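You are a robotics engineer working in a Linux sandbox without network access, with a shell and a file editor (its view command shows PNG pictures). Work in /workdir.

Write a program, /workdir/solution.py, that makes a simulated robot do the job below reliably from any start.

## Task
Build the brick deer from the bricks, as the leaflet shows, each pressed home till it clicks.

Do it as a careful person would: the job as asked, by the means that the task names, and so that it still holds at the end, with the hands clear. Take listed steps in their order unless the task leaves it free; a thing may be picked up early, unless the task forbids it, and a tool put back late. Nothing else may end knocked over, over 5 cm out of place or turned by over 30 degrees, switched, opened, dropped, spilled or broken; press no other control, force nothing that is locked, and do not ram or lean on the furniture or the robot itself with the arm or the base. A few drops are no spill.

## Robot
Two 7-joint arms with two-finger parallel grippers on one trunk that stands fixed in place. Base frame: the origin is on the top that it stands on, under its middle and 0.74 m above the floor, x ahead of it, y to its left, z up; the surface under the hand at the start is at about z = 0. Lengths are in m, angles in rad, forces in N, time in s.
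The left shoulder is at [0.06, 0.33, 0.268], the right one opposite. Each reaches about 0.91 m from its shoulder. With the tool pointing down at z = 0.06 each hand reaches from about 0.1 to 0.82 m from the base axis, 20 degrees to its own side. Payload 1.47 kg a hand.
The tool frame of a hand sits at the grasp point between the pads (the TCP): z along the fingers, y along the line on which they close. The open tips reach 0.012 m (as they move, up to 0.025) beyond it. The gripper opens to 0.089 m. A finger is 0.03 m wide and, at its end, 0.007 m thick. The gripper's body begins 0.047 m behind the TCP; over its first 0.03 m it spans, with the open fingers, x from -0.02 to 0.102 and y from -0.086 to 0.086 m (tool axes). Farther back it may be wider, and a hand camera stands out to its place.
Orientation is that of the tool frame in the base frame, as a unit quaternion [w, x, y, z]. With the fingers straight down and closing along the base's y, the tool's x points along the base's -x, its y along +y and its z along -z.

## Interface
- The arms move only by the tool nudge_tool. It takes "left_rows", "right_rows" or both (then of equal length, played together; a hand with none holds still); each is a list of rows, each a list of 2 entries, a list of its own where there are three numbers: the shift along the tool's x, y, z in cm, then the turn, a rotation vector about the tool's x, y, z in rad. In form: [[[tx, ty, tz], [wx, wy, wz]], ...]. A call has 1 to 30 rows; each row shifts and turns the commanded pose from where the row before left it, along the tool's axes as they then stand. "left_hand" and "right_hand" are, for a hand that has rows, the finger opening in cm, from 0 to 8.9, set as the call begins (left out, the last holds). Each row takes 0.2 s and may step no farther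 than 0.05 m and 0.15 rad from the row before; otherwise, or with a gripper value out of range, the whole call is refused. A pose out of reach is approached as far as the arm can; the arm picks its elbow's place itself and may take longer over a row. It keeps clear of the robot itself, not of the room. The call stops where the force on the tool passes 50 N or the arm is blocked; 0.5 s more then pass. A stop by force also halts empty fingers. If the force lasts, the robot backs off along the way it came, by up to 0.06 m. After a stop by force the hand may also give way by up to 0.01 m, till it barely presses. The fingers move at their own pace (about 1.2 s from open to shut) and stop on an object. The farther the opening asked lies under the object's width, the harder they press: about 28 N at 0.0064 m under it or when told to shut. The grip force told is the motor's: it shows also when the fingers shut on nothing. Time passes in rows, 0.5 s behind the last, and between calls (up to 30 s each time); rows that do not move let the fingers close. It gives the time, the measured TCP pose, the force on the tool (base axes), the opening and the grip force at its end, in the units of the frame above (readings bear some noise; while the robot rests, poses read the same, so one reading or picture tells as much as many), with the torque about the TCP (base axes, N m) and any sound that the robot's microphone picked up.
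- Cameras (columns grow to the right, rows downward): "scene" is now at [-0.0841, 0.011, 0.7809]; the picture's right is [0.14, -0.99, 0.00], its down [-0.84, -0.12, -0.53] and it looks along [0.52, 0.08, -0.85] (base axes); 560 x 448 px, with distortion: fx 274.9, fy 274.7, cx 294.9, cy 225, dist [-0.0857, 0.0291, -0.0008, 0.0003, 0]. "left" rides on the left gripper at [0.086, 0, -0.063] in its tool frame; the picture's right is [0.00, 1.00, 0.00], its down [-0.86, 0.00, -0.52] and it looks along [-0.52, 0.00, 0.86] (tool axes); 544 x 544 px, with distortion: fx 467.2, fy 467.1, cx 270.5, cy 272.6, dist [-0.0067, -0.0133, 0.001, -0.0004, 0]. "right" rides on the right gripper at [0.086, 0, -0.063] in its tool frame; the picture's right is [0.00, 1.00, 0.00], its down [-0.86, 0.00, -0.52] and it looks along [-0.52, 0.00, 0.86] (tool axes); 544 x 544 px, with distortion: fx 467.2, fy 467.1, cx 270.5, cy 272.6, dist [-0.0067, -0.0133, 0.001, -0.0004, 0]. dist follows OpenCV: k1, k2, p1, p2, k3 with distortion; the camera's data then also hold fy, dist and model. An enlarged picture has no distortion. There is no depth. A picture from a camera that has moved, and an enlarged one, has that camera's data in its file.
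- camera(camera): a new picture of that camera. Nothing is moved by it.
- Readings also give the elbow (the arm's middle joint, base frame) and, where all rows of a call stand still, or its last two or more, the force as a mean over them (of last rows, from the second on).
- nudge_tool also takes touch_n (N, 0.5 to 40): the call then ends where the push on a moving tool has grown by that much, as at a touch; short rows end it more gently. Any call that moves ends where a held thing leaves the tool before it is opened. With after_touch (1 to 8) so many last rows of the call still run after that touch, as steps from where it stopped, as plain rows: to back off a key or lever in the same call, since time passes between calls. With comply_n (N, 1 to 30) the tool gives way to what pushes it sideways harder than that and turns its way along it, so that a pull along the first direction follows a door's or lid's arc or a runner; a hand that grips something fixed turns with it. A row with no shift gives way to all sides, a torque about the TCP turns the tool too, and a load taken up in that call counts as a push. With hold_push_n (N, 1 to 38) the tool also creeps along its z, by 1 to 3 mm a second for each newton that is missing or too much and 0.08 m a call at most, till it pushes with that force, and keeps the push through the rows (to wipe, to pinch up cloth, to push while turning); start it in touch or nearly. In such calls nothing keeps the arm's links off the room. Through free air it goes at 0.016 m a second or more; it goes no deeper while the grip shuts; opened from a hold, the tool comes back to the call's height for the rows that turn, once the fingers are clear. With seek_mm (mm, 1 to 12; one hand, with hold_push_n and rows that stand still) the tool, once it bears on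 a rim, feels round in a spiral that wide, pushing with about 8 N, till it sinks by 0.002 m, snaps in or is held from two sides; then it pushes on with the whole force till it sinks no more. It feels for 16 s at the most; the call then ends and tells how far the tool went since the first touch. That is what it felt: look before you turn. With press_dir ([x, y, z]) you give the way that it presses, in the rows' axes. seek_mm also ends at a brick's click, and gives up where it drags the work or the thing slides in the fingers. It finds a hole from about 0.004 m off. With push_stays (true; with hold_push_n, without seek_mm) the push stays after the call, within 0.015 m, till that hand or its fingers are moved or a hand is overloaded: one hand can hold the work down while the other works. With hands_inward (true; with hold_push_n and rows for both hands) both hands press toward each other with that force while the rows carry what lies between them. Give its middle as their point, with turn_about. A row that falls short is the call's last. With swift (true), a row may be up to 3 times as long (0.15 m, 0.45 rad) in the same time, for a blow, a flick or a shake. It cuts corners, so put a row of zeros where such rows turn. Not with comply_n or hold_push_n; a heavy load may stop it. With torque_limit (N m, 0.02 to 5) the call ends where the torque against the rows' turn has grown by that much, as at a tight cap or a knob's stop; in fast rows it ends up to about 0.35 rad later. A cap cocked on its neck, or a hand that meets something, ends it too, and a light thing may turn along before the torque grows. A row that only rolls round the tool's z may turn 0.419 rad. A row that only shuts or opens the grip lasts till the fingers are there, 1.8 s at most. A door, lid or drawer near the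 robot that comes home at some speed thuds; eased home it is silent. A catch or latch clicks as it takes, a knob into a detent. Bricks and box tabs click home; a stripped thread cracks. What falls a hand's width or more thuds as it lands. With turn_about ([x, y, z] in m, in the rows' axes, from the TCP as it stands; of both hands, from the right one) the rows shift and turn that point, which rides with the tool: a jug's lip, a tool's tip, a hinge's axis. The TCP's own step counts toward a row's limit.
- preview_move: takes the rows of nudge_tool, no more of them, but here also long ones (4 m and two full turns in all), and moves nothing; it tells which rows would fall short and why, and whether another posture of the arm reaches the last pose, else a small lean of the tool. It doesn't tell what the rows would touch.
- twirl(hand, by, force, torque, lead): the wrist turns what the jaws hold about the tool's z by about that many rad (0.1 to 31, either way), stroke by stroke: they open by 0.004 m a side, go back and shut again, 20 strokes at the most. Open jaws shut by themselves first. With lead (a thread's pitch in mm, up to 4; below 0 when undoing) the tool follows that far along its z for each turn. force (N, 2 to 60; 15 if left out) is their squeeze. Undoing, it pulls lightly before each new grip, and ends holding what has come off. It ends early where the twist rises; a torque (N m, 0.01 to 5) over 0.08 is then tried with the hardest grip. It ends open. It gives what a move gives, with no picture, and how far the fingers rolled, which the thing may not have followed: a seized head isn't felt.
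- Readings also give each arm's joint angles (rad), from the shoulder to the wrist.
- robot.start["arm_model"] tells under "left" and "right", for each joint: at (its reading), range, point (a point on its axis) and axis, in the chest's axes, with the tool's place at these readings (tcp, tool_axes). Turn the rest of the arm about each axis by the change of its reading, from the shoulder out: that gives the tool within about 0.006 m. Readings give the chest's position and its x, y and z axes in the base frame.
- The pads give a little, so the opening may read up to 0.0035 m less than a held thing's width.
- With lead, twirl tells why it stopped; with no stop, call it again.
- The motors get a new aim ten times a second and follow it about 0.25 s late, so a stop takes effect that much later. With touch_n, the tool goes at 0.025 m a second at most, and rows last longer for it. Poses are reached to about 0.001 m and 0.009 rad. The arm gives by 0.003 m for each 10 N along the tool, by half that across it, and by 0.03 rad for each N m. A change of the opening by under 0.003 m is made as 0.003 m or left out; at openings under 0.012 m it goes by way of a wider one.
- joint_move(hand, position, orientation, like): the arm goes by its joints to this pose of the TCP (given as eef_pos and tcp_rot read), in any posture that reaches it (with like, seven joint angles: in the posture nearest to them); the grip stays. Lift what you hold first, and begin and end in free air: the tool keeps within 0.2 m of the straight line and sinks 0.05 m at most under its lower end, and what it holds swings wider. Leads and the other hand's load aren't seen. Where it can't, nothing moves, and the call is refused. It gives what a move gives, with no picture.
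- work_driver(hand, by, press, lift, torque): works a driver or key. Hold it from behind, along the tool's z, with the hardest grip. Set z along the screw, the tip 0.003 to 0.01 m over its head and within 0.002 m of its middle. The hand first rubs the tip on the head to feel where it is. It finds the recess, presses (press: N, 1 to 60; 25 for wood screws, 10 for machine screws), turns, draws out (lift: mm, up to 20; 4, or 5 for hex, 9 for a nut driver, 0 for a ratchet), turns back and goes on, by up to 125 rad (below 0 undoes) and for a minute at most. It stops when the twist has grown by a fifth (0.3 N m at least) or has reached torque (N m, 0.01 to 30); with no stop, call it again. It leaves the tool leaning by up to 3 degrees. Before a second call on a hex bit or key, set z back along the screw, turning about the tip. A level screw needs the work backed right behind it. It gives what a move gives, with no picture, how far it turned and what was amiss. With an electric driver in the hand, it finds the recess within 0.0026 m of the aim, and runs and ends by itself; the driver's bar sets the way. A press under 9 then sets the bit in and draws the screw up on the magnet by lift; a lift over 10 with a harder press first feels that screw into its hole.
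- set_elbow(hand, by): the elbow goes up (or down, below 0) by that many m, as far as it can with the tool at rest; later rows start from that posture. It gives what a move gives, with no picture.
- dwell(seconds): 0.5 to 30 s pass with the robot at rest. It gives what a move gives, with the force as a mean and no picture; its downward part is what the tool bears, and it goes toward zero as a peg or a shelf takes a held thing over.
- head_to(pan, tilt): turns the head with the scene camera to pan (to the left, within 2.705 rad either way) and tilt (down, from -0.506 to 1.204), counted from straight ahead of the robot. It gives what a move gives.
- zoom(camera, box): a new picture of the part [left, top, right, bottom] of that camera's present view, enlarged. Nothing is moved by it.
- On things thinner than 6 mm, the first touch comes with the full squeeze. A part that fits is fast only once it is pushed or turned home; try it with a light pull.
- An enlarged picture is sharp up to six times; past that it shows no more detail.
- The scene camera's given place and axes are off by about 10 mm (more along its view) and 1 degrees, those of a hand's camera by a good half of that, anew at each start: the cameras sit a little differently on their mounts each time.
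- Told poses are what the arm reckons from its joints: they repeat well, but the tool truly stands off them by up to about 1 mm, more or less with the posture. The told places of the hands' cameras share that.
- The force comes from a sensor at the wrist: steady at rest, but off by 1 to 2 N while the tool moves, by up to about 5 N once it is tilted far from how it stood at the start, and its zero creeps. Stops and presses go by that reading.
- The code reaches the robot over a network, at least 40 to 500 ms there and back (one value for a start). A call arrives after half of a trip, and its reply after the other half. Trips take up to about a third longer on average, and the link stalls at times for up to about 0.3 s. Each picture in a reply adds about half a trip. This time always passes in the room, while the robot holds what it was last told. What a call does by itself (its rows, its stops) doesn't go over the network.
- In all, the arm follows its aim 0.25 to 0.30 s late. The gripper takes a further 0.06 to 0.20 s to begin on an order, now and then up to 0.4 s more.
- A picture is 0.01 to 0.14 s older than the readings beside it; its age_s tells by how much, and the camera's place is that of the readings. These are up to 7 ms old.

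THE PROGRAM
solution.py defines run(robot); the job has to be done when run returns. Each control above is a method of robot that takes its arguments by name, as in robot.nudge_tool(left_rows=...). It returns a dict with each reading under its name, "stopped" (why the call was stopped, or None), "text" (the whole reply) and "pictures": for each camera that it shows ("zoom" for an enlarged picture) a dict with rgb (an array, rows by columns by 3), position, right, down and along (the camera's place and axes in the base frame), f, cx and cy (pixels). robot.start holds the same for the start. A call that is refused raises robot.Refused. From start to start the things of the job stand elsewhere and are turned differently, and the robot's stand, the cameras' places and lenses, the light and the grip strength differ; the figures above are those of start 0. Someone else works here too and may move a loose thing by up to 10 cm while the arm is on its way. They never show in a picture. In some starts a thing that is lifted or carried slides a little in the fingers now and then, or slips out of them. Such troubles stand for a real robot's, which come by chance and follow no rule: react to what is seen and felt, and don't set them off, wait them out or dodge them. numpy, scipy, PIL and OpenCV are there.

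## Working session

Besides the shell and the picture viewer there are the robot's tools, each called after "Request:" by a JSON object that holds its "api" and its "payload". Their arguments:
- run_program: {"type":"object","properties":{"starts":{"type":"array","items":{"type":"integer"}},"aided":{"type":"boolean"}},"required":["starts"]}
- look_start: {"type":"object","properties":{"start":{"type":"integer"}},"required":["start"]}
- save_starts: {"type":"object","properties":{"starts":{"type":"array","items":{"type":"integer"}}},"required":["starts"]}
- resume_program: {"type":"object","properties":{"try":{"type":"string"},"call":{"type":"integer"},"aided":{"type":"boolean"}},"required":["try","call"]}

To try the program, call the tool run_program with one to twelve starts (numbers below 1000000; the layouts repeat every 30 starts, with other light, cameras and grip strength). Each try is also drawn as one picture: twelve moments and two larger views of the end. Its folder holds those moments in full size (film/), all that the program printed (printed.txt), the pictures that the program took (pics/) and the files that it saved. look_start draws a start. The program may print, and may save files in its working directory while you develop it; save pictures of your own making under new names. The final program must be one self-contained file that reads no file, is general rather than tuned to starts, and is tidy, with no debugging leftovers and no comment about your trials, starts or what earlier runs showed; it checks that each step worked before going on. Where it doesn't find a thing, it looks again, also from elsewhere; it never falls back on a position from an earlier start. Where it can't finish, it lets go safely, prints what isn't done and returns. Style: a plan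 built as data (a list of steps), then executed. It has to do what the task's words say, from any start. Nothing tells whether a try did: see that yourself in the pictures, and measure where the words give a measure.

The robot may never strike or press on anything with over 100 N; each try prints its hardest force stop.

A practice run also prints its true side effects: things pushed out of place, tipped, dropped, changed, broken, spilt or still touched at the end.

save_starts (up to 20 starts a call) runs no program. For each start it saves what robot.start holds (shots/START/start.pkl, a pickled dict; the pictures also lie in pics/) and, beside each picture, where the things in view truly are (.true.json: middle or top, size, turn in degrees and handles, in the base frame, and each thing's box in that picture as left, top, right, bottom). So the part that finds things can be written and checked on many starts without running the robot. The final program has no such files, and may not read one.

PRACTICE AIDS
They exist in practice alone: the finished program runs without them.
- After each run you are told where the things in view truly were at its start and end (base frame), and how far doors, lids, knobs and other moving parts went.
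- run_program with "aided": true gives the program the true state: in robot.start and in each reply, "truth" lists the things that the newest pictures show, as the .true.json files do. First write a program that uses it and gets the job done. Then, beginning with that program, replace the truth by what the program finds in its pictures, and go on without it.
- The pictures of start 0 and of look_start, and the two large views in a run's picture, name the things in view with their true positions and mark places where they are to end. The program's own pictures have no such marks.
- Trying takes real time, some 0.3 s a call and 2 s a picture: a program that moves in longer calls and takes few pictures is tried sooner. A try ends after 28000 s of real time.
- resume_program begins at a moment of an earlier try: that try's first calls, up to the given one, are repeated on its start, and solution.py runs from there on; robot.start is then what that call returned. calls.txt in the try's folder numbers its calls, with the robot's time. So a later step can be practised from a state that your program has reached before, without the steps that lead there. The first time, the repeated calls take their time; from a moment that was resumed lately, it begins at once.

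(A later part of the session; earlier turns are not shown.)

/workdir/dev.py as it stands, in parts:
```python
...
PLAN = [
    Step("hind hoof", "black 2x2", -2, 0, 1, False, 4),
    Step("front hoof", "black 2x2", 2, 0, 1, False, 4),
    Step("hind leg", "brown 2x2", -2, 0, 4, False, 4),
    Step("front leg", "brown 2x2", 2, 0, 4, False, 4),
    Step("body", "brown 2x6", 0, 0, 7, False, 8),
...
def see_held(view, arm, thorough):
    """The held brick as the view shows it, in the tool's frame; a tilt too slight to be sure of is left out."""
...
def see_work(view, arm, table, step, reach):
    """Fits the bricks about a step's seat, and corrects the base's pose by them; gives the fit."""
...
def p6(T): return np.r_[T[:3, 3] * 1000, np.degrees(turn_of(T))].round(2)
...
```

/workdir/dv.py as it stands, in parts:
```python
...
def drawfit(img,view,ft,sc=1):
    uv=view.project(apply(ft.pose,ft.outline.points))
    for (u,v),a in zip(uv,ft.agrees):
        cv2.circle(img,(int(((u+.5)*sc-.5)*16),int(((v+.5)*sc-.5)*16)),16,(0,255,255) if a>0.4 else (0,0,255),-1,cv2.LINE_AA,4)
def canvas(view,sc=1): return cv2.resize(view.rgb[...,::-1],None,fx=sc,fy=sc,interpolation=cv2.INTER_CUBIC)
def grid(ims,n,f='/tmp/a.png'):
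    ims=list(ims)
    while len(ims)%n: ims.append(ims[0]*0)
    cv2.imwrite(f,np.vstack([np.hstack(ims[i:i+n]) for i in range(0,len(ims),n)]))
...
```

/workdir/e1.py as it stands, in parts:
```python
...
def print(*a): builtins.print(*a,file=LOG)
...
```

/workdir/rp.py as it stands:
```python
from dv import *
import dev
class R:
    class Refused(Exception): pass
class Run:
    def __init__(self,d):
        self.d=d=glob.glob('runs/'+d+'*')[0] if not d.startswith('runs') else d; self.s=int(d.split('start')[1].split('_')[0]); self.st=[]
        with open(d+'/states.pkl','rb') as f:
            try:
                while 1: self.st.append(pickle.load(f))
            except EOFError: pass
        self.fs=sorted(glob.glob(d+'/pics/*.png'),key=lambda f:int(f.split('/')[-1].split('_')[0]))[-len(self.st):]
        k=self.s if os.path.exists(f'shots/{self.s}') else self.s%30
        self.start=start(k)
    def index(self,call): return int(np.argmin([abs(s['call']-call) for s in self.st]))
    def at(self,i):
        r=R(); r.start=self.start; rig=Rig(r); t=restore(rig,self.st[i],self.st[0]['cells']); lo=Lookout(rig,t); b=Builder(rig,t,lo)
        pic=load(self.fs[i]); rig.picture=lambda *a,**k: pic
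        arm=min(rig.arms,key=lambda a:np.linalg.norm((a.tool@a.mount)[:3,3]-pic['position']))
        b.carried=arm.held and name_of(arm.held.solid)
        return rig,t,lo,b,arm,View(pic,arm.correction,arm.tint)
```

```bash
cd /workdir && ls runs | tail -12 && awk '/STEP brow/,0' runs/022_start29/log.txt | grep -v "travel\|survey\|  at " | cut -c1-150 | head -120
```

```text
020_start0
021_start0
021_start22
021_start25
022_start1
022_start10
022_start11
022_start17
022_start22
022_start25
022_start29
022_start8
STEP brow call 597
 take brown 2x4 plate left [ 423.99 -138.34   -0.01   -0.01    0.    129.14] 0.0 0.064 0.12
  gripped 0.0636 [ 0.38  0.44 -0.13 -0.25 -0.33 -0.09] [0.  0.1 0.6]
  held [ 2.14 -0.07 -6.24  0.04  0.78 -0.13] 0.76
  seat [ 0.73  3.13  4.15 -0.43] 0.72
  held [0.12 0.84 2.01 0.02 0.39 0.28] 0.77
  seat [0.14 0.46 0.67 0.22] 0.71
  held [0.08 0.38 0.2  0.02 0.59 0.03] 0.77
  seat [ 0.1   0.07  0.46 -0.01] 0.74
   press [-0.5  0.5  3.5] [ 0.1  -0.21  3.1   0.    0.    0.  ] 
   press [ 1.8 -1.   4.8] [-0.06  0.21  3.3  -0.01 -0.16 -0.16] 
   press [ 0.9 -0.1  8.7] [-0.06  0.21  3.5   0.08 -0.08 -0.16] 
   press [ 0.1 -0.2 10.8] [ 0.11 -0.11  3.6  -0.33 -0.15  0.  ] 
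   HEARD 627 nudge_tool None ['heard: click']
   press [ 1.9 -2.5 10.7] [-0.25  0.12  6.7  -0.25 -0.07  0.  ] click
   ease [0.4 1.  2.2] [ 0.16  0.29  6.4  -0.08 -0.08 -0.16] [-2.4  3.1 -8.6]
  held [-0.16 -0.24  0.3   0.02  0.3   0.11] 0.75
  seat [-0.74 -0.05 -0.64  0.08] 0.77
  BIAS brown 2x4 plate [-0.1   0.12  0.3  -0.09 -0.07 -0.07]
  seat [-0.9   0.53 -0.27 -0.13] 0.71
  confirm 297 0.77
STEP right antler's stem call 633
 take beige 1x2 right [ 685.25 -188.73    0.     -0.     -0.     76.59] 0.0 0.032 0.0
  gripped 0.0316 [-0.02  0.02  0.59 -0.13 -0.08  0.02] [ 0.1 -0.7  0. ]
  held [-1.73  0.04  1.19  0.01  0.66 -0.13] 0.77
  seat [ 3.31 -0.67 -0.03  0.32] 0.85
  held [ 0.02  0.5  -0.42  0.    0.73 -0.08] 0.81
  seat [-0.37  0.13  0.64  0.  ] 0.72
   press [-0.4 -0.4  3.2] [0.11 0.09 1.5  0.   0.   0.  ] 
   press [0.2 0.4 5.8] [ 0.11  0.09  1.5  -0.23 -0.1  -0.  ] 
   press [2.6 0.2 7.4] [-0.18  0.22  1.4  -0.1   0.23 -0.  ] 
   press [ 1.7  1.  10. ] [-0.28  0.33  1.5  -0.35 -0.1  -0.  ] 
   press [ 1.2  1.  11.7] [-0.38  0.34  1.6  -0.35 -0.1  -0.  ] 
   HEARD 662 nudge_tool None ['heard: click']
   press [ 0.8 -0.2  8.8] [-1.82  1.18  6.69 -0.61 -0.78  0.  ] click
   HEARD 663 nudge_tool None ['heard: pop']
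   ease [-0.4 -0.3  0.7] [-2.37  1.73  6.69 -0.23 -0.1  -0.  ] [-1.8 -0.7 -6.5]
  held [-1.16 -0.68 -0.08  0.02  0.68 -0.22] 0.76
  seat [ 1.23 -1.24  0.2   0.73] 0.83
  BIAS beige 1x2 [-1.52  0.14  1.56 -0.11  0.08  0.29]
  seat [ 1.25 -1.56  0.29 -0.13] 0.84
  confirm 119 0.91
STEP left antler's stem call 668
 take beige 1x2 right [653.91 -46.71   0.13  -0.01   0.    93.79] 0.0 0.032 0.0
  gripped 0.0316 [ 1.23 -1.34  0.12 -0.01  0.03 -0.32] [ 0.2 -0.4  0. ]
  held [-1.23  0.3   0.6   0.    0.57 -0.22] 0.81
  seat [-0.12  0.42  0.9   0.  ] 0.85
  held [-0.63 -0.3   0.32 -0.01  0.87  0.23] 0.75
  seat [-0.06  0.36 -0.56 -0.  ] 0.79
   HEARD 686 nudge_tool None ['heard: click']
   press [-0.6 -0.1  2.8] [-0.11  0.1   2.9  -0.   -0.11 -0.11] click
   ease [-0.7 -0.1  2.8] [-0.11  0.1   2.9  -0.   -0.11 -0.11] [ 0.2  0.2 -0.7]
  held [ 0.05 -0.04  0.46 -0.    0.25 -0.  ] 0.68
  seat [-0.17  0.1  -0.26  0.02] 0.83
  BIAS beige 1x2 [ 0.05  0.26 -3.81 -0.11  0.2  -0.29]
  seat [ 0.33 -0.46  0.21  0.  ] 0.7
  confirm 119 0.32
STEP right antler's top call 693
 take beige 1x4 plate right [ 660.08 -131.61   -0.05    0.     -0.    161.65] 0.0 0.016 0.0
  gripped 0.0156 [-0.53  0.38 -0.31 -0.2   0.16  0.22] [ 0.4 -0.5 -0.1]
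  held [-1.94 -1.29  0.07  0.02 -0.36  0.02] 0.78
  seat [ 0.53  0.18  0.28 -0.11] 0.62
  held [ 0.54  0.46 -0.31  0.02 -0.28  0.04] 0.79
  seat [-0.11  0.1  -0.14 -0.06] 0.57
   press [-0.6 -0.5  3.4] [ 0.05 -0.5   2.7   0.    0.    0.  ] 
   press [1.  0.7 4.2] [ 0.48 -0.24  3.   -0.17 -0.16 -0.16] 
   press [1.6 0.4 4.3] [ 0.66  0.75  4.6  -0.17 -0.15  0.  ] 
   HEARD 716 nudge_tool None ['heard: click']
   press [-0.1  0.5  6.1] [ 0.69  1.15  5.4  -0.4   0.1  -0.  ] click
   ease [0.3 0.  0.5] [ 0.69  1.15  5.4  -0.4   0.1  -0.  ] [-1.  -0.4 -4.4]
  held [-0.18  0.    0.08  0.02 -0.38 -0.02] 0.83
  seat [ 0.17 -0.25  0.05  0.04] 0.49
  BIAS beige 1x4 plate [ 0.21 -0.53 -0.1  -0.32  0.02  0.06]
  seat [ 0.05 -0.77  0.5   0.14] 0.62
  confirm 175 0.9
STEP left antler's top call 722
 take beige 1x4 plate right [867.43 -91.87   0.01   0.    -0.   118.99] 0.75 0.064 0.77
  gripped 0.0636 [-0.23  0.33  0.07  0.1   0.03 -0.33] [ 0.8 -0.3 -0.5]
 lay [392.77  22.28   0.     0.     0.    45.  ]
  held [-0.89 -0.46 -0.15 -0.02  0.18  0.64] 0.84
STEP left antler's top call 741
 take beige 1x4 plate right [392.77  22.28   0.     0.     0.    45.  ] 0.0 0.016 0.0
  gripped 0.0156 [-0.6   0.44 -0.01 -0.06 -0.15 -0.04] [ 0.2 -0.3  0. ]
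  held [-0.86  1.54  0.05  0.   -0.18 -0.16] 0.74
  seat [-1.09 -0.39  0.35  0.28] 0.62
  held [ 0.13  0.26 -0.23 -0.   -0.04  0.08] 0.77
  seat [-0.34  0.03 -0.29  0.21] 0.67
   press [0.9 1.1 2.9] [0. 0. 0. 0. 0. 0.] 
   press [0.9 1.2 4.8] [-0.   -0.    0.5   0.16 -0.17 -0.41] 
   press [1.5 1.  6.1] [-0.26 -0.68  0.39  0.07 -0.24 -0.41] 
   press [0.3 0.4 9.4] [-0.18 -0.99  0.39  0.15 -0.33 -0.41] 
   press [-0.9 -0.8 12.5] [ 0.19 -1.42  0.39  0.31 -0.34 -0.32] 
   press [ 0.1  0.8 12. ] [ 0.15 -1.83  1.69  0.31 -0.34 -0.41] 
   press [-1.8  0.  15.4] [ 0.17 -1.63  1.69  0.71 -0.43 -0.41] 
   ease [ 0.3 -0.1  2.7] [ 0.13 -2.03  1.79  0.06 -0.41 -0.33] [-1.6 -2.3 -8.6]
  held [-0.5  -0.41 -0.08 -0.03 -0.04  0.36] 0.65
   press [0.2 1.5 2.6] [-0.15  0.29  4.4   0.08  0.08  0.  ] 
   press [0.4 0.4 5.5] [-0.11 -0.52  5.   -0.08  0.08  0.  ] 
   press [-0.4  0.6  8.4] [-0.04 -0.93  5.19  0.16 -0.17 -0.  ] 
   press [-2.  -0.3 12. ] [-0.04 -0.93  5.29  0.08 -0.08 -0.  ] 
   HEARD 778 nudge_tool None ['heard: click']
   press [-3.   0.3 14.7] [ 0.09 -1.94  5.39  0.4  -0.26 -0.16] click
   ease [-0.1 -0.1  1.4] [ 0.79 -1.89  5.08 -0.01 -0.16 -0.16] [-1.7 -2.2 -8.7]
  seat [-1.54 -2.37 -1.5  -0.39] 0.57
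  confirm 207 0.28
  seat [ 0.52  0.53 -0.61 -0.49] 0.57
  confirm 207 0.3
```

```bash
cd /workdir && cat pr.py dv.py && python3 pr.py 021 | cut -c1-220 | head -30
```

```text
import re,sys,glob
for d in sys.argv[1:]:
  for f in sorted(glob.glob(f'runs/{d}*/log.txt')):
    cur=[];name=''
    for l in open(f):
        if l.startswith('STEP'): name=l[5:].split(' call')[0]
        if l.startswith('   press'):
            n=[float(x) for x in re.findall(r'-?\d+\.?\d*',l.replace('heard',''))[:9]]
            cur.append(f"{n[2]:.0f}:{n[5]:.1f}"+('*' if 'click' in l else ''))
        elif cur: print(f.split('/')[1][4:],name[:12].ljust(12),' '.join(cur)); cur=[]
import json,pickle,glob,sys,time
from dev import *
np.set_printoptions(precision=4,suppress=True,linewidth=170)
def load(f):
    c=json.load(open(f[:-4]+'.json')); c['rgb']=cv2.imread(f)[...,::-1].copy(); return c
def drawfit(img,view,ft,sc=1):
    uv=view.project(apply(ft.pose,ft.outline.points))
    for (u,v),a in zip(uv,ft.agrees):
        cv2.circle(img,(int(((u+.5)*sc-.5)*16),int(((v+.5)*sc-.5)*16)),16,(0,255,255) if a>0.4 else (0,0,255),-1,cv2.LINE_AA,4)
def canvas(view,sc=1): return cv2.resize(view.rgb[...,::-1],None,fx=sc,fy=sc,interpolation=cv2.INTER_CUBIC)
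def grid(ims,n,f='/tmp/a.png'):
    ims=list(ims)
    while len(ims)%n: ims.append(ims[0]*0)
    cv2.imwrite(f,np.vstack([np.hstack(ims[i:i+n]) for i in range(0,len(ims),n)]))
def p6(T): return np.r_[T[:3,3]*1000,np.degrees(turn_of(T))].round(2)
NAMES={'black two-by-two brick':'black 2x2','brown two-by-two brick':'brown 2x2','white two-by-two brick':'white 2x2','white two-by-two sloped brick':'white slope','brown two-by-three brick':'brown 2x3','brown two-by-six brick':'brown 2x6','brown two-by-four building plate':'brown 2x4 plate','beige one-by-two brick':'beige 1x2','beige one-by-four building plate':'beige 1x4 plate','green base plate':'base'}
def truth(s):
    th={}
    for k in [s]+[int(d.split('/')[1]) for d in glob.glob('shots/*') if int(d.split('/')[1])%30==s%30]:
      for f in glob.glob(f'shots/{k}/pics/*.true.json'):
        for t in json.load(open(f))['things']:
            if not any(n==t['name'] and np.hypot(c[0]-t['centre'][0],c[1]-t['centre'][1])<.025 for n,c in th): th[(t['name'],tuple(t['centre']))]=t
    return [(NAMES.get(t['name'],t['name']),flat(t['centre'][0],t['centre'][1],np.radians(t['yaw']))) for t in th.values()]
def start(s): return pickle.load(open(f'shots/{s}/start.pkl','rb'))
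def blocked_of(st,v,pad=0.018):
    balls=[head_post(st['head pan, tilt'][0])[1]]
    for n in ('left','right'):
        a=Arm(n,st); c,r=a.balls(a.joints[None],a.opening); balls.append(np.c_[c[0],r+pad])
    return v.ball_mask(np.vstack(balls))
def true_room(s):
    L=dict(truth(s))['leaflet']@flat(0,0,np.pi/2)
    yaw=np.round(yaw_of(L)/(np.pi/4))*np.pi/4
    return L,flat(L[0,3],L[1,3],yaw)@pose((0.12,0,0))
def rundata(d):
    s=int(d.split('start')[1]); st=start(s); fs=sorted(glob.glob(d+'/pics/*.png'))[3:]
    return s,st,fs
start0 hind hoof    3:-3.2 5:-3.1 6:-3.1 9:-2.8 11:-2.8 10:-1.2 10:-0.0*
start0 front hoof   4:-3.0 5:-2.8 6:-2.7 8:-2.7 11:-2.4 9:-0.8 10:-0.4 12:0.2*
start0 hind leg     2:-3.4 5:-3.2 6:-3.0 8:-2.8 11:-2.4 9:-0.6 10:-0.1*
start0 front leg    3:-3.1 4:-3.0 8:-2.6 9:-2.5 12:-2.4 10:-0.1*
start0 body         4:-3.7 6:-3.4 8:-3.4 10:-3.3 13:-3.1 15:-2.9 16:-3.0 18:-2.9 19:-2.4 17:-0.3 20:-0.1*
start0 tail         4:-3.7 6:-3.5 8:-3.4 10:-2.7 8:-0.7 10:-0.2*
start0 chest        3:-3.3 6:-3.1 8:-2.9 10:-2.6 9:-0.1*
start0 neck         4:-2.9 6:-2.8 7:-2.6 9:-2.6 8:-0.7 10:0.1*
start0 head         4:-3.1 5:-2.9 7:-2.8 9:-2.7 8:-0.3 9:-0.1 11:-0.0*
start0 brow         3:-3.4 4:-3.2 7:-3.1 9:-2.8 11:-2.8 10:-0.0*
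start0 right antler 3:-3.1 5:-2.9 6:-1.8 7:-0.4*
start0 left antler' 4:-3.1 5:-1.9 5:-0.1*
start0 right antler 4:-3.4 5:-2.6 5:-0.3*
start0 left antler' 4:-3.1 5:-2.7 5:-0.4 7:-0.1*
start22 hind hoof    2:-4.9 3:-4.8 5:-4.7 6:-4.2 8:-4.1 9:-4.0 7:-2.8 9:-2.4 9:-2.2 11:-1.7 14:-1.6 16:-1.5*
start22 front hoof   3:-4.8 4:-4.8 4:-4.8 7:-4.7 8:-4.5 8:-4.5 10:-4.2 10:-4.2 9:-3.1 10:-2.9 10:-2.2 10:-2.2 12:-1.9 12:-1.8*
start22 hind leg     3:-4.2 4:-4.1 5:-4.0 7:-4.0 8:-3.7 10:-3.5 11:-2.8 10:-2.8 9:-1.5 12:-1.1*
start22 front leg    3:-5.3 6:-5.0 7:-4.9 7:-4.6 9:-4.3 9:-4.2 10:-3.7 9:-2.9 9:-2.9 10:-2.1 10:-1.9*
start25 hind hoof    2:-4.1 5:-4.1 6:-4.2 8:-4.2 10:-4.2 12:-4.2 13:-4.2 14:-4.2 17:-4.2 20:-4.2 22:-4.2 22:-4.2 26:-4.1
start25 hind hoof    3:-3.9 6:-4.1 7:-4.1 8:-4.1 12:-4.1 13:-4.0 14:-4.0 15:-4.0 18:-4.0 19:-4.0 22:-4.0 23:-3.9 21:-3.8 20:-3.8 25:-3.8
```

```bash
cd /workdir && cat > t16.py <<'E'
from rp import *
r=Run('runs/022_start29')
ims=[]
for c in (650,664,666,683,688,691):
    i=r.index(c); print(c,i,r.st[i]['call'],r.fs[i])
    im=cv2.imread(r.fs[i]); ims.append(cv2.resize(im,(544,544)))
grid(ims,3)
E
python3 t16.py
```

```text
650 124 650 runs/022_start29/pics/706_zoom.png
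664 125 664 runs/022_start29/pics/721_zoom.png
666 125 664 runs/022_start29/pics/721_zoom.png
683 131 683 runs/022_start29/pics/740_zoom.png
688 132 689 runs/022_start29/pics/746_zoom.png
691 132 689 runs/022_start29/pics/746_zoom.png
```

View /tmp/a.png

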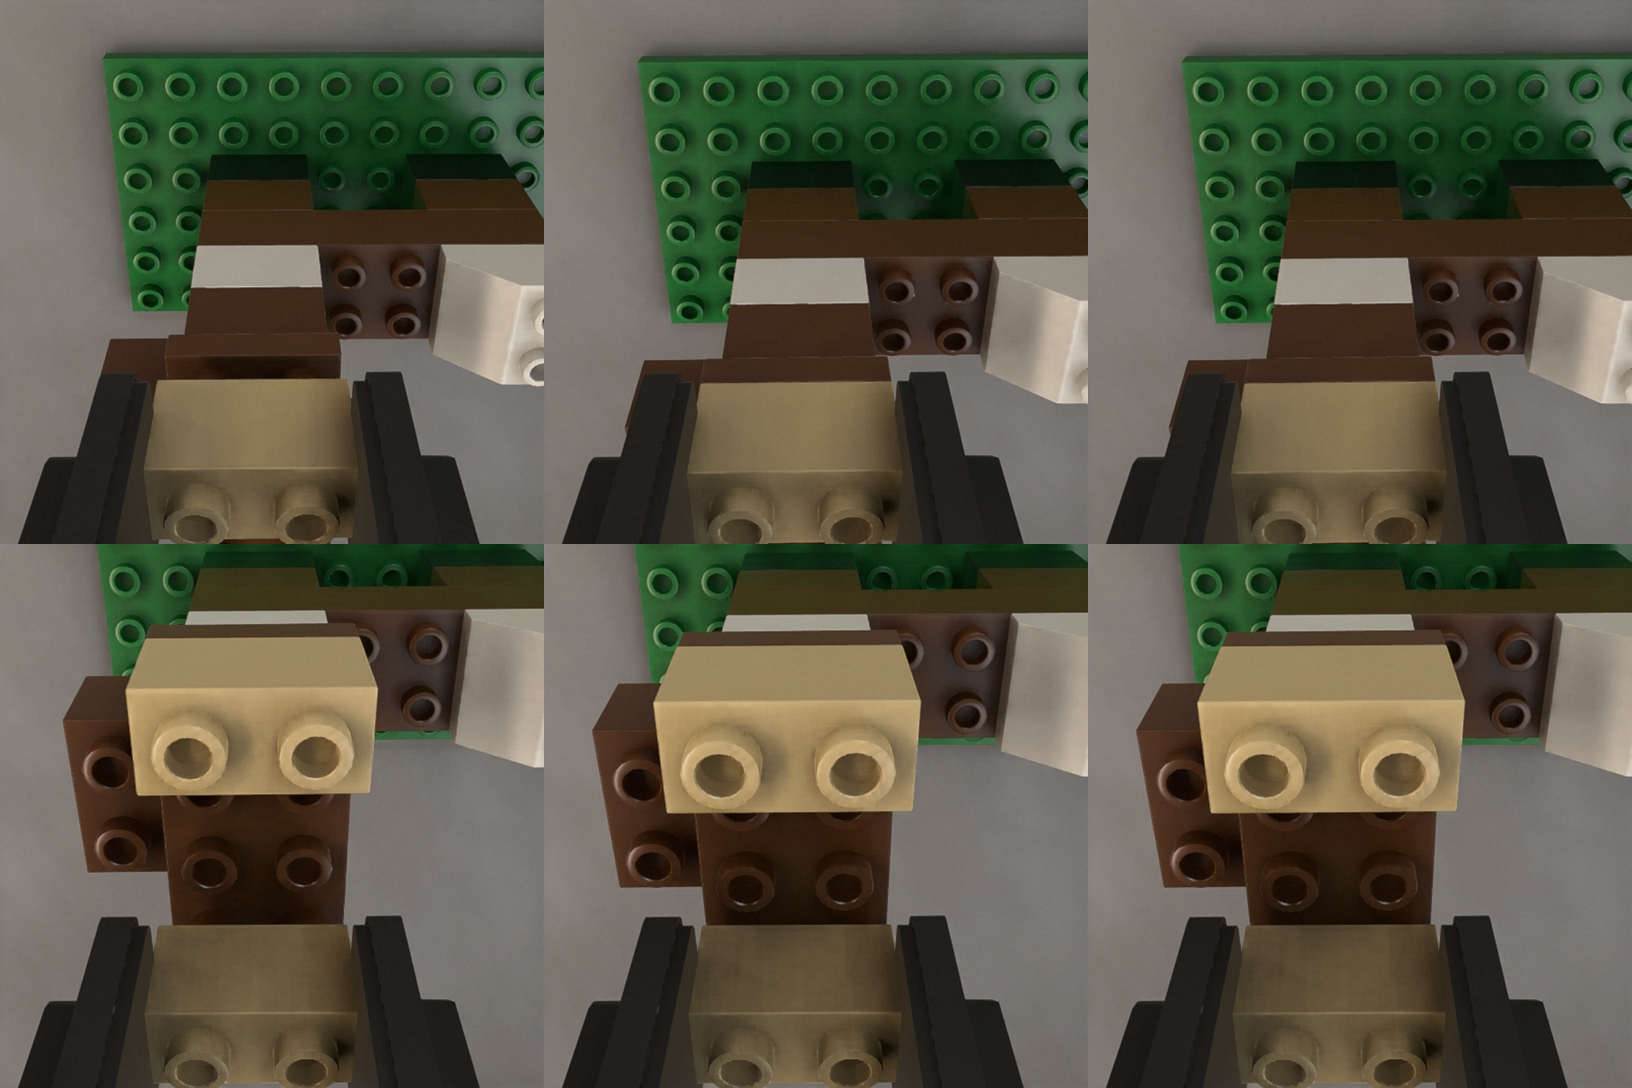

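```bash
cd /workdir && python3 pr.py 022 | cut -c1-200; grep -h BIAS runs/022_start29/log.txt runs/022_start22/log.txt runs/021_start*/log.txt
```

```text
start22 hind hoof    3:2.2 4:2.4 6:2.5 8:2.6 10:2.8 11:3.0 11:3.0 10:5.3
start22 hind hoof    12:5.5*
start22 front hoof   3:1.9 4:1.9 7:1.9 6:3.4 7:3.4 8:3.4 11:3.5 9:5.1 10:5.5 11:5.6 13:5.6 15:5.6 18:6.0 19:6.0
start22 front hoof   21:6.3*
start22 hind leg     2:2.3 5:2.5 7:2.6 8:2.9 8:2.9 10:3.1 9:4.5 10:4.6 11:5.6
start22 hind leg     14:5.7*
start22 front leg    2:2.2 4:2.3 6:2.5 8:2.5 8:2.4 9:2.7 9:3.7 9:3.7 9:3.7 8:5.1
start22 front leg    11:5.3*
start22 body         3:1.1 4:1.4 7:1.5 10:1.7 11:1.8 14:1.8 14:2.0 15:2.1 18:2.2 16:4.5 19:4.6
start22 body         20:4.7*
start29 hind hoof    2:1.4 4:1.4 7:1.4 8:1.6 9:1.6 12:1.7 14:1.6 16:1.8 16:1.8 18:1.9 20:1.9 21:2.0 22:2.0 23:2.1
start29 hind hoof    4:1.9 6:1.9 7:1.9 9:2.0 11:2.0 12:2.0 15:2.0 16:2.0 18:2.0 19:2.0 23:2.0 24:2.0 26:2.0 29:2.0 29:2.1 31:2.1 33:2.1 34:2.1 36:2.1
start29 hind hoof    2:1.2 4:1.2 7:1.2 9:1.2 11:1.3 12:1.3 14:1.3
start29 hind hoof    2:2.5 6:2.6 7:2.8 9:2.8 12:2.8 15:2.8 16:2.8 18:2.8 19:3.0 23:3.1 23:4.2
start29 hind hoof    3:3.2 5:3.3 8:3.3 10:3.2 12:3.2 13:3.3 16:3.3 17:3.3 18:3.3 19:3.3 21:3.3 23:3.3 25:3.3 27:3.4 29:3.4 30:3.4 31:3.4 33:3.4 35:3.4
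start29 hind hoof    5:2.7 7:2.7 7:4.3 8:4.4 10:4.4 10:5.9 12:6.3 14:6.4 16:6.6 19:6.7
start29 hind hoof    19:7.4*
start29 front hoof   3:3.8 5:4.2 7:4.3 8:4.4 11:4.8 9:6.9 12:6.9
start29 front hoof   15:7.0*
start29 hind leg     4:1.8 5:2.9 8:2.9 8:2.9 10:3.0 10:5.2
start29 hind leg     10:5.9*
start29 front leg    2:2.6 5:2.5 7:2.7 9:3.1
start29 front leg    9:5.7*
start29 body         5:1.5 5:2.5 7:2.6 10:2.9 12:3.0 15:3.2 16:3.4 19:3.4 17:5.4 19:5.4 20:5.5
start29 body         22:6.1*
start29 tail         3:2.8 5:3.4 7:4.2 9:4.5 11:5.3 13:5.4 15:5.5 18:6.8
start29 tail         18:7.8*
start29 chest        4:3.0 6:3.2 7:3.4 10:3.7 9:5.4
start29 chest        10:6.3*
start29 neck         3:2.2 5:2.3 7:2.3 9:2.1 10:2.1 13:2.1
start29 neck         2:2.5 4:3.5 6:3.5 9:3.8 10:3.9 10:5.1
start29 neck         11:6.6*
start29 head         2:3.2 5:3.5 8:3.6 9:3.7 11:4.0 10:6.1 11:6.4 15:6.4 17:6.6
start29 head         20:6.9*
start29 brow         4:3.1 5:3.3 9:3.5 11:3.6
start29 brow         11:6.7*
start29 right antler 3:1.5 6:1.5 7:1.4 10:1.5 12:1.6
start29 right antler 9:6.7*
start29 left antler' 3:2.9*
start29 right antler 3:2.7 4:3.0 4:4.6
start29 right antler 6:5.4*
start29 left antler' 3:0.0 5:0.5 6:0.4 9:0.4 12:0.4 12:1.7 15:1.7
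start29 left antler' 3:4.4 6:5.0 8:5.2 12:5.3
start29 left antler' 15:5.4*
  BIAS black 2x2 [-0.52  0.1   0.31 -0.24 -0.13 -0.49]
  BIAS black 2x2 [-0.63 -0.02  0.41 -0.25 -0.23 -0.49]
  BIAS brown 2x2 [ 0.24  0.21 -0.26 -0.01 -0.25 -0.29]
  BIAS brown 2x2 [ 0.17  0.01 -0.24  0.08  0.09 -0.02]
  BIAS brown 2x6 [ 0.57  0.2  -0.84 -0.16 -0.24 -0.11]
  BIAS white slope [-1.36  0.    0.92  0.03  2.64  0.03]
  BIAS white 2x2 [-0.21  0.02 -0.26  0.06 -0.17 -0.47]
  BIAS brown 2x2 [-0.66 -0.2   0.75  0.08  0.08 -0.12]
  BIAS brown 2x3 [ 0.37  0.45 -0.08 -0.31  0.01 -0.23]
  BIAS brown 2x4 plate [-0.1   0.12  0.3  -0.09 -0.07 -0.07]
  BIAS beige 1x2 [-1.52  0.14  1.56 -0.11  0.08  0.29]
  BIAS beige 1x2 [ 0.05  0.26 -3.81 -0.11  0.2  -0.29]
  BIAS beige 1x4 plate [ 0.21 -0.53 -0.1  -0.32  0.02  0.06]
  BIAS black 2x2 [-0.58 -0.06  0.23 -0.07  0.25  0.22]
  BIAS black 2x2 [-0.13 -0.02 -0.31 -0.3   0.1  -0.18]
  BIAS brown 2x2 [ 0.16  0.06 -0.28  0.21  0.    0.12]
  BIAS brown 2x2 [ 0.36 -0.02 -0.41  0.02 -0.39  0.13]
  BIAS brown 2x6 [ 0.33  0.39 -1.11  0.11 -0.27  0.16]
  BIAS black 2x2 [-0.39  0.1  -0.1   0.45  0.29  0.52]
  BIAS black 2x2 [-0.24  0.01  0.1   0.24  0.11  0.14]
  BIAS brown 2x2 [-0.29 -0.09 -0.09 -0.13  0.44 -0.17]
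  BIAS brown 2x2 [ 0.11 -0.25  0.05 -0.19 -0.7   0.19]
  BIAS brown 2x6 [ 0.43  0.06 -0.19  0.38 -0.42  0.02]
  BIAS white slope [-0.09  0.08  0.03  0.24 -0.15  0.11]
  BIAS white 2x2 [-0.15  0.04 -0.11  0.11  0.04  0.04]
  BIAS brown 2x2 [-0.39 -0.06  0.34  0.04  0.16  0.05]
  BIAS brown 2x3 [ 0.61  0.02 -0.3   0.27 -0.4   0.35]
  BIAS brown 2x4 plate [-0.17 -0.01 -0.01 -0.12 -0.42  0.14]
  BIAS beige 1x2 [ 0.36 -0.46 -0.38 -0.5  -0.01 -0.18]
  BIAS beige 1x2 [-0.02 -0.14 -0.1   0.09  0.26  0.27]
  BIAS beige 1x4 plate [ 0.3  -0.26 -0.66 -0.14  0.28  0.26]
  BIAS beige 1x4 plate [ 0.29  0.03 -0.1  -0.13 -0.52  0.14]
  BIAS black 2x2 [ 0.57  0.16 -1.44 -0.07 -0.89  0.08]
  BIAS black 2x2 [ 0.81 -0.51 -1.63 -0.33 -1.37 -0.06]
  BIAS brown 2x2 [ 0.24  0.1  -0.97 -0.1  -0.12 -0.56]
  BIAS brown 2x2 [ 1.57 -0.07 -2.05  0.15 -0.95  0.14]
```

```bash
cd /workdir && cat > t16.py <<'E'
from rp import *
r=Run('runs/022_start29')
ims=[]
for i in (124,125):
    rig,t,lo,b,arm,v=r.at(i)
    step=PLAN[10]
    arm.held=see_held(v,arm,False); f=see_work(v,arm,t,step,0.004)
    im=np.clip(canvas(v,3)*1.7,0,255).astype(np.uint8); raw=im.copy(); drawfit(im,v,f,3)
    ims+= [raw[850:1300,200:1200],im[850:1300,200:1200]]
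grid(ims,2)
E
python3 t16.py; tail -5 /tmp/log.txt
```

```text
  held [ 0.02  0.5  -0.42  0.    0.73 -0.08] 0.81
  seat [-0.37  0.13  0.64  0.  ] 0.72
  held [-1.16 -0.68 -0.08  0.02  0.68 -0.22] 0.76
  seat [ 1.23 -1.24  0.2   0.73] 0.83
```

View /tmp/a.png

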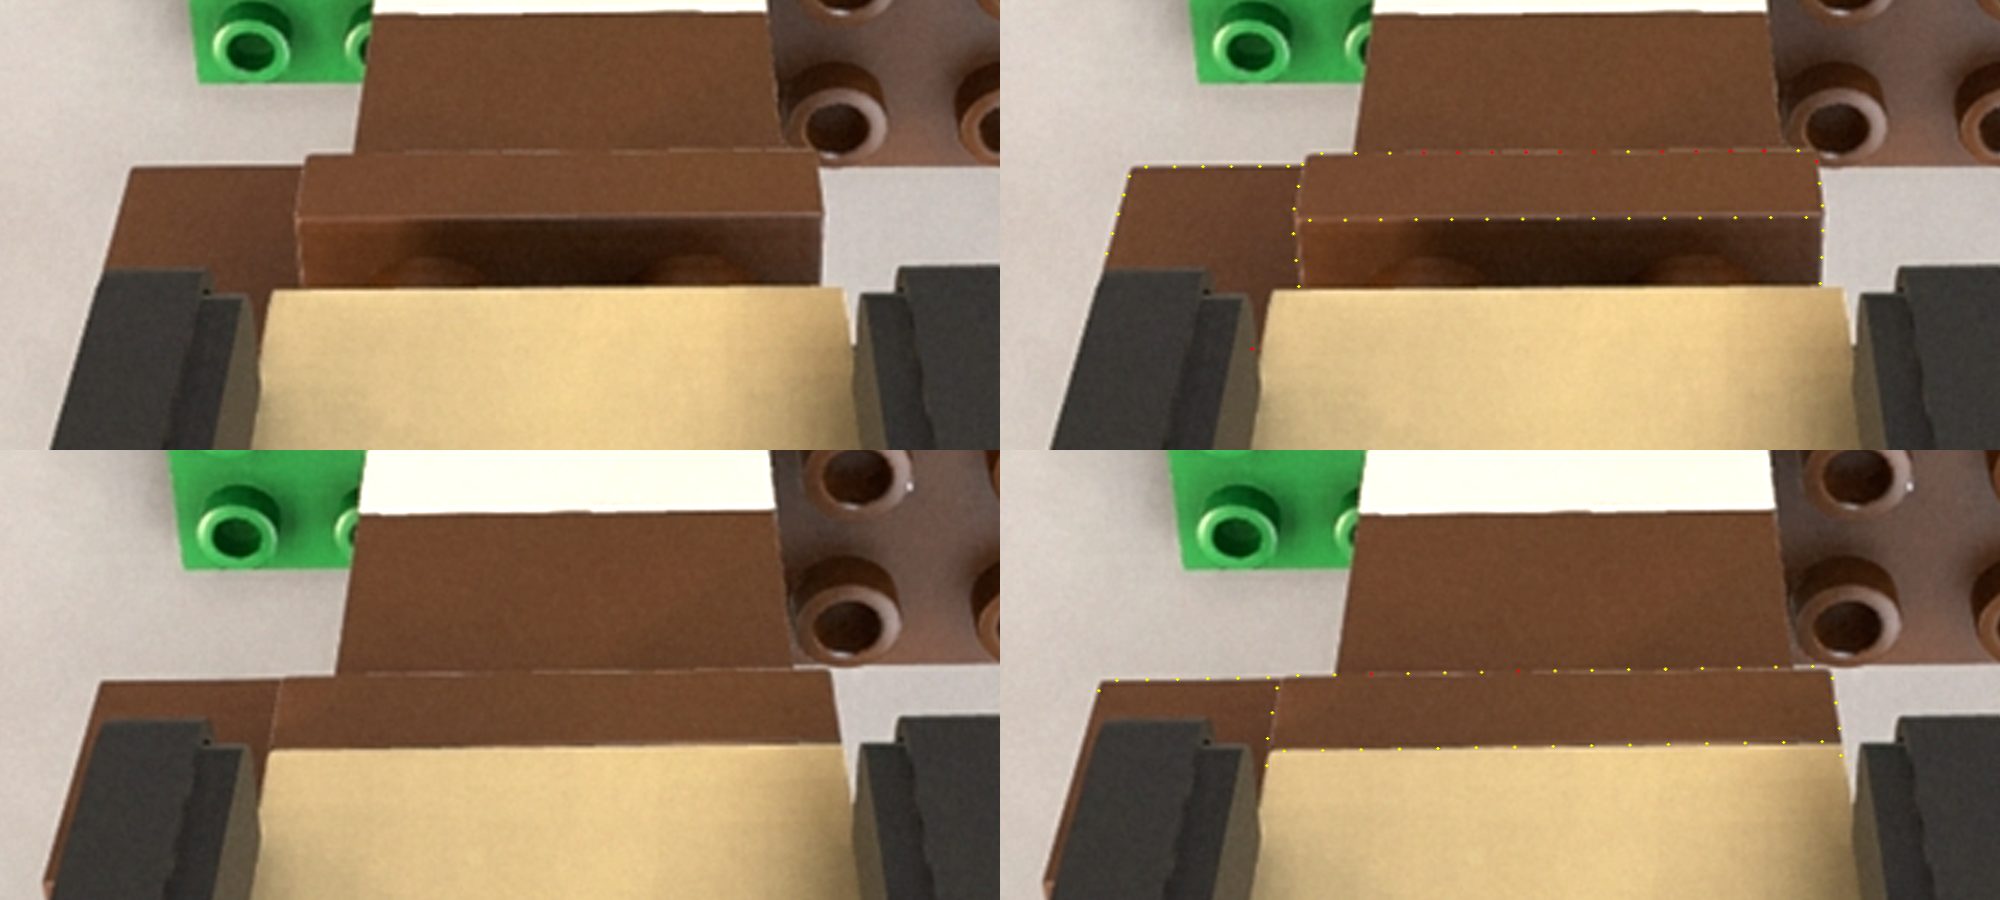

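```bash
cd /workdir
grep -n "STEP tail" -A16 runs/022_start22/log.txt | cut -c1-170 | head -24; ls runs/022_start22; grep -n "" runs/022_start22/calls.txt | sed -n '290,400p' | grep -n -i -B6 -A3 "left the\|thud" | cut -c1-220 | head -30; grep -h confirm runs/02[12]*/log.txt | awk '{printf "%s ", $3}'
```

```text
209:STEP tail call 232
210- take white slope left [677.86 265.55   0.02  -0.    -0.    20.7 ] 0.0 0.032 0.21
211-  travel right 1 0.02 [0.05 0.05]
212-  travel left 1 0.03 [0.05 0.05]
213-  survey left 2 0 known 9 green 0.0
214-  moved by [-0.13  0.38  0.05] from survey [0.15 2.02 0.28]
215-  gripped 0.0317 [-0.24  0.03 -0.29 -0.4   0.26 -0.12] [0.3 0.1 0.2]
216-   HEARD 245 joint_move stopped (left hand): the held thing left the tool; the commanded pose is now the measured one ['heard: thud']
217-SETBACK the left arm was stopped: stopped (left hand): the held thing left the tool; the commanded pose is now the measured one
218:STEP tail call 245
219-  LOST at [422.   127.   183.   157.21 -87.42   0.54] 0.0
220-  travel left 1 0.01 [0.05 0.05]
221-  survey left 3 4 known 9 green 0.0
222-SETBACK no hand can reach the white slope
223:STEP tail call 248
224-SETBACK no hand can reach the white slope
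225:STEP tail call 248
226-SETBACK no hand can reach the white slope
227:STEP tail call 248
228-SETBACK no hand can reach the white slope
229:STEP tail call 248
230-SETBACK no hand can reach the white slope
231:STEP tail call 248
232-SETBACK no hand can reach the white slope
calls.txt
film
film.png
log.txt
pics
printed.txt
solution.py
states.pkl
0.62 0.62 0.7 0.76 0.8 0.74 0.76 0.81 0.85 0.75 0.76 0.93 0.81 0.76 0.77 0.91 0.32 0.9 0.28 0.3 
```

```bash
cd /workdir && sed -n '252,275p' runs/022_start22/calls.txt | cut -c1-200; ls runs/022_start22/pics | tail -5; python3 - <<'E'
from rp import *
r=Run('runs/022_start22')
for i in range(len(r.st)-8,len(r.st)): print(i,r.st[i]['call'],r.fs[i],r.st[i]['held'][0] is not None, p6(r.st[i]['arms'][0]['tool']), p6(r.st[i]['table']['base']))
E
```

```text
276_left.png
279_zoom.json
279_zoom.png
287_left.json
287_left.png
47 208 runs/022_start22/pics/244_zoom.png False [ 273.6   203.4   590.3  -174.75   41.89   -5.03] [350.42 143.67   0.     0.     0.   140.21]
48 209 runs/022_start22/pics/245_right.png False [ 273.6   203.4   590.3  -174.75   41.89   -5.03] [350.42 143.67   0.     0.     0.   140.21]
49 211 runs/022_start22/pics/247_zoom.png False [ 273.6   203.4   590.3  -174.75   41.89   -5.03] [351.76 143.24  -0.17   0.    -0.   139.95]
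50 228 runs/022_start22/pics/266_zoom.png False [ 273.6   203.4   590.3  -174.75   41.89   -5.03] [350.95 142.43  -0.72   0.    -0.   139.87]
51 232 runs/022_start22/pics/270_right.png False [ 273.6   203.4   590.3  -174.75   41.89   -5.03] [350.95 142.43  -0.72   0.    -0.   139.87]
52 238 runs/022_start22/pics/276_left.png False [677.7  265.5  117.2  -32.19 176.98  -0.18] [351.3  142.2    0.     0.     0.   140.05]
53 240 runs/022_start22/pics/279_zoom.png False [677.1  267.1   56.2  -32.92 176.85  -0.36] [351.3  142.2    0.     0.     0.   140.05]
54 248 runs/022_start22/pics/287_left.png False [418.4  155.8  316.6  161.76 -67.06  16.37] [351.3  142.2    0.     0.     0.   140.05]
```

```bash
cd /workdir && tail -14 runs/022_start22/calls.txt | cut -c1-200; python3 - <<'E'
import cv2,numpy as np
a=cv2.imread('/workdir/runs/022_start22/pics/287_left.png'); cv2.imwrite('/tmp/a.png',cv2.resize(a,None,fx=1.7,fy=1.7,interpolation=cv2.INTER_CUBIC))
E
```

```text
238 371.0 s camera
239 375.8 s nudge_tool
240 375.9 s zoom
241 378.2 s nudge_tool
242 379.9 s nudge_tool
243 381.3 s nudge_tool
244 382.4 s nudge_tool
245 385.5 s joint_move
246 386.8 s nudge_tool
247 390.1 s joint_move
248 390.2 s camera
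249 393.5 s joint_move
250 395.0 s joint_move
251 395.9 s joint_move
```

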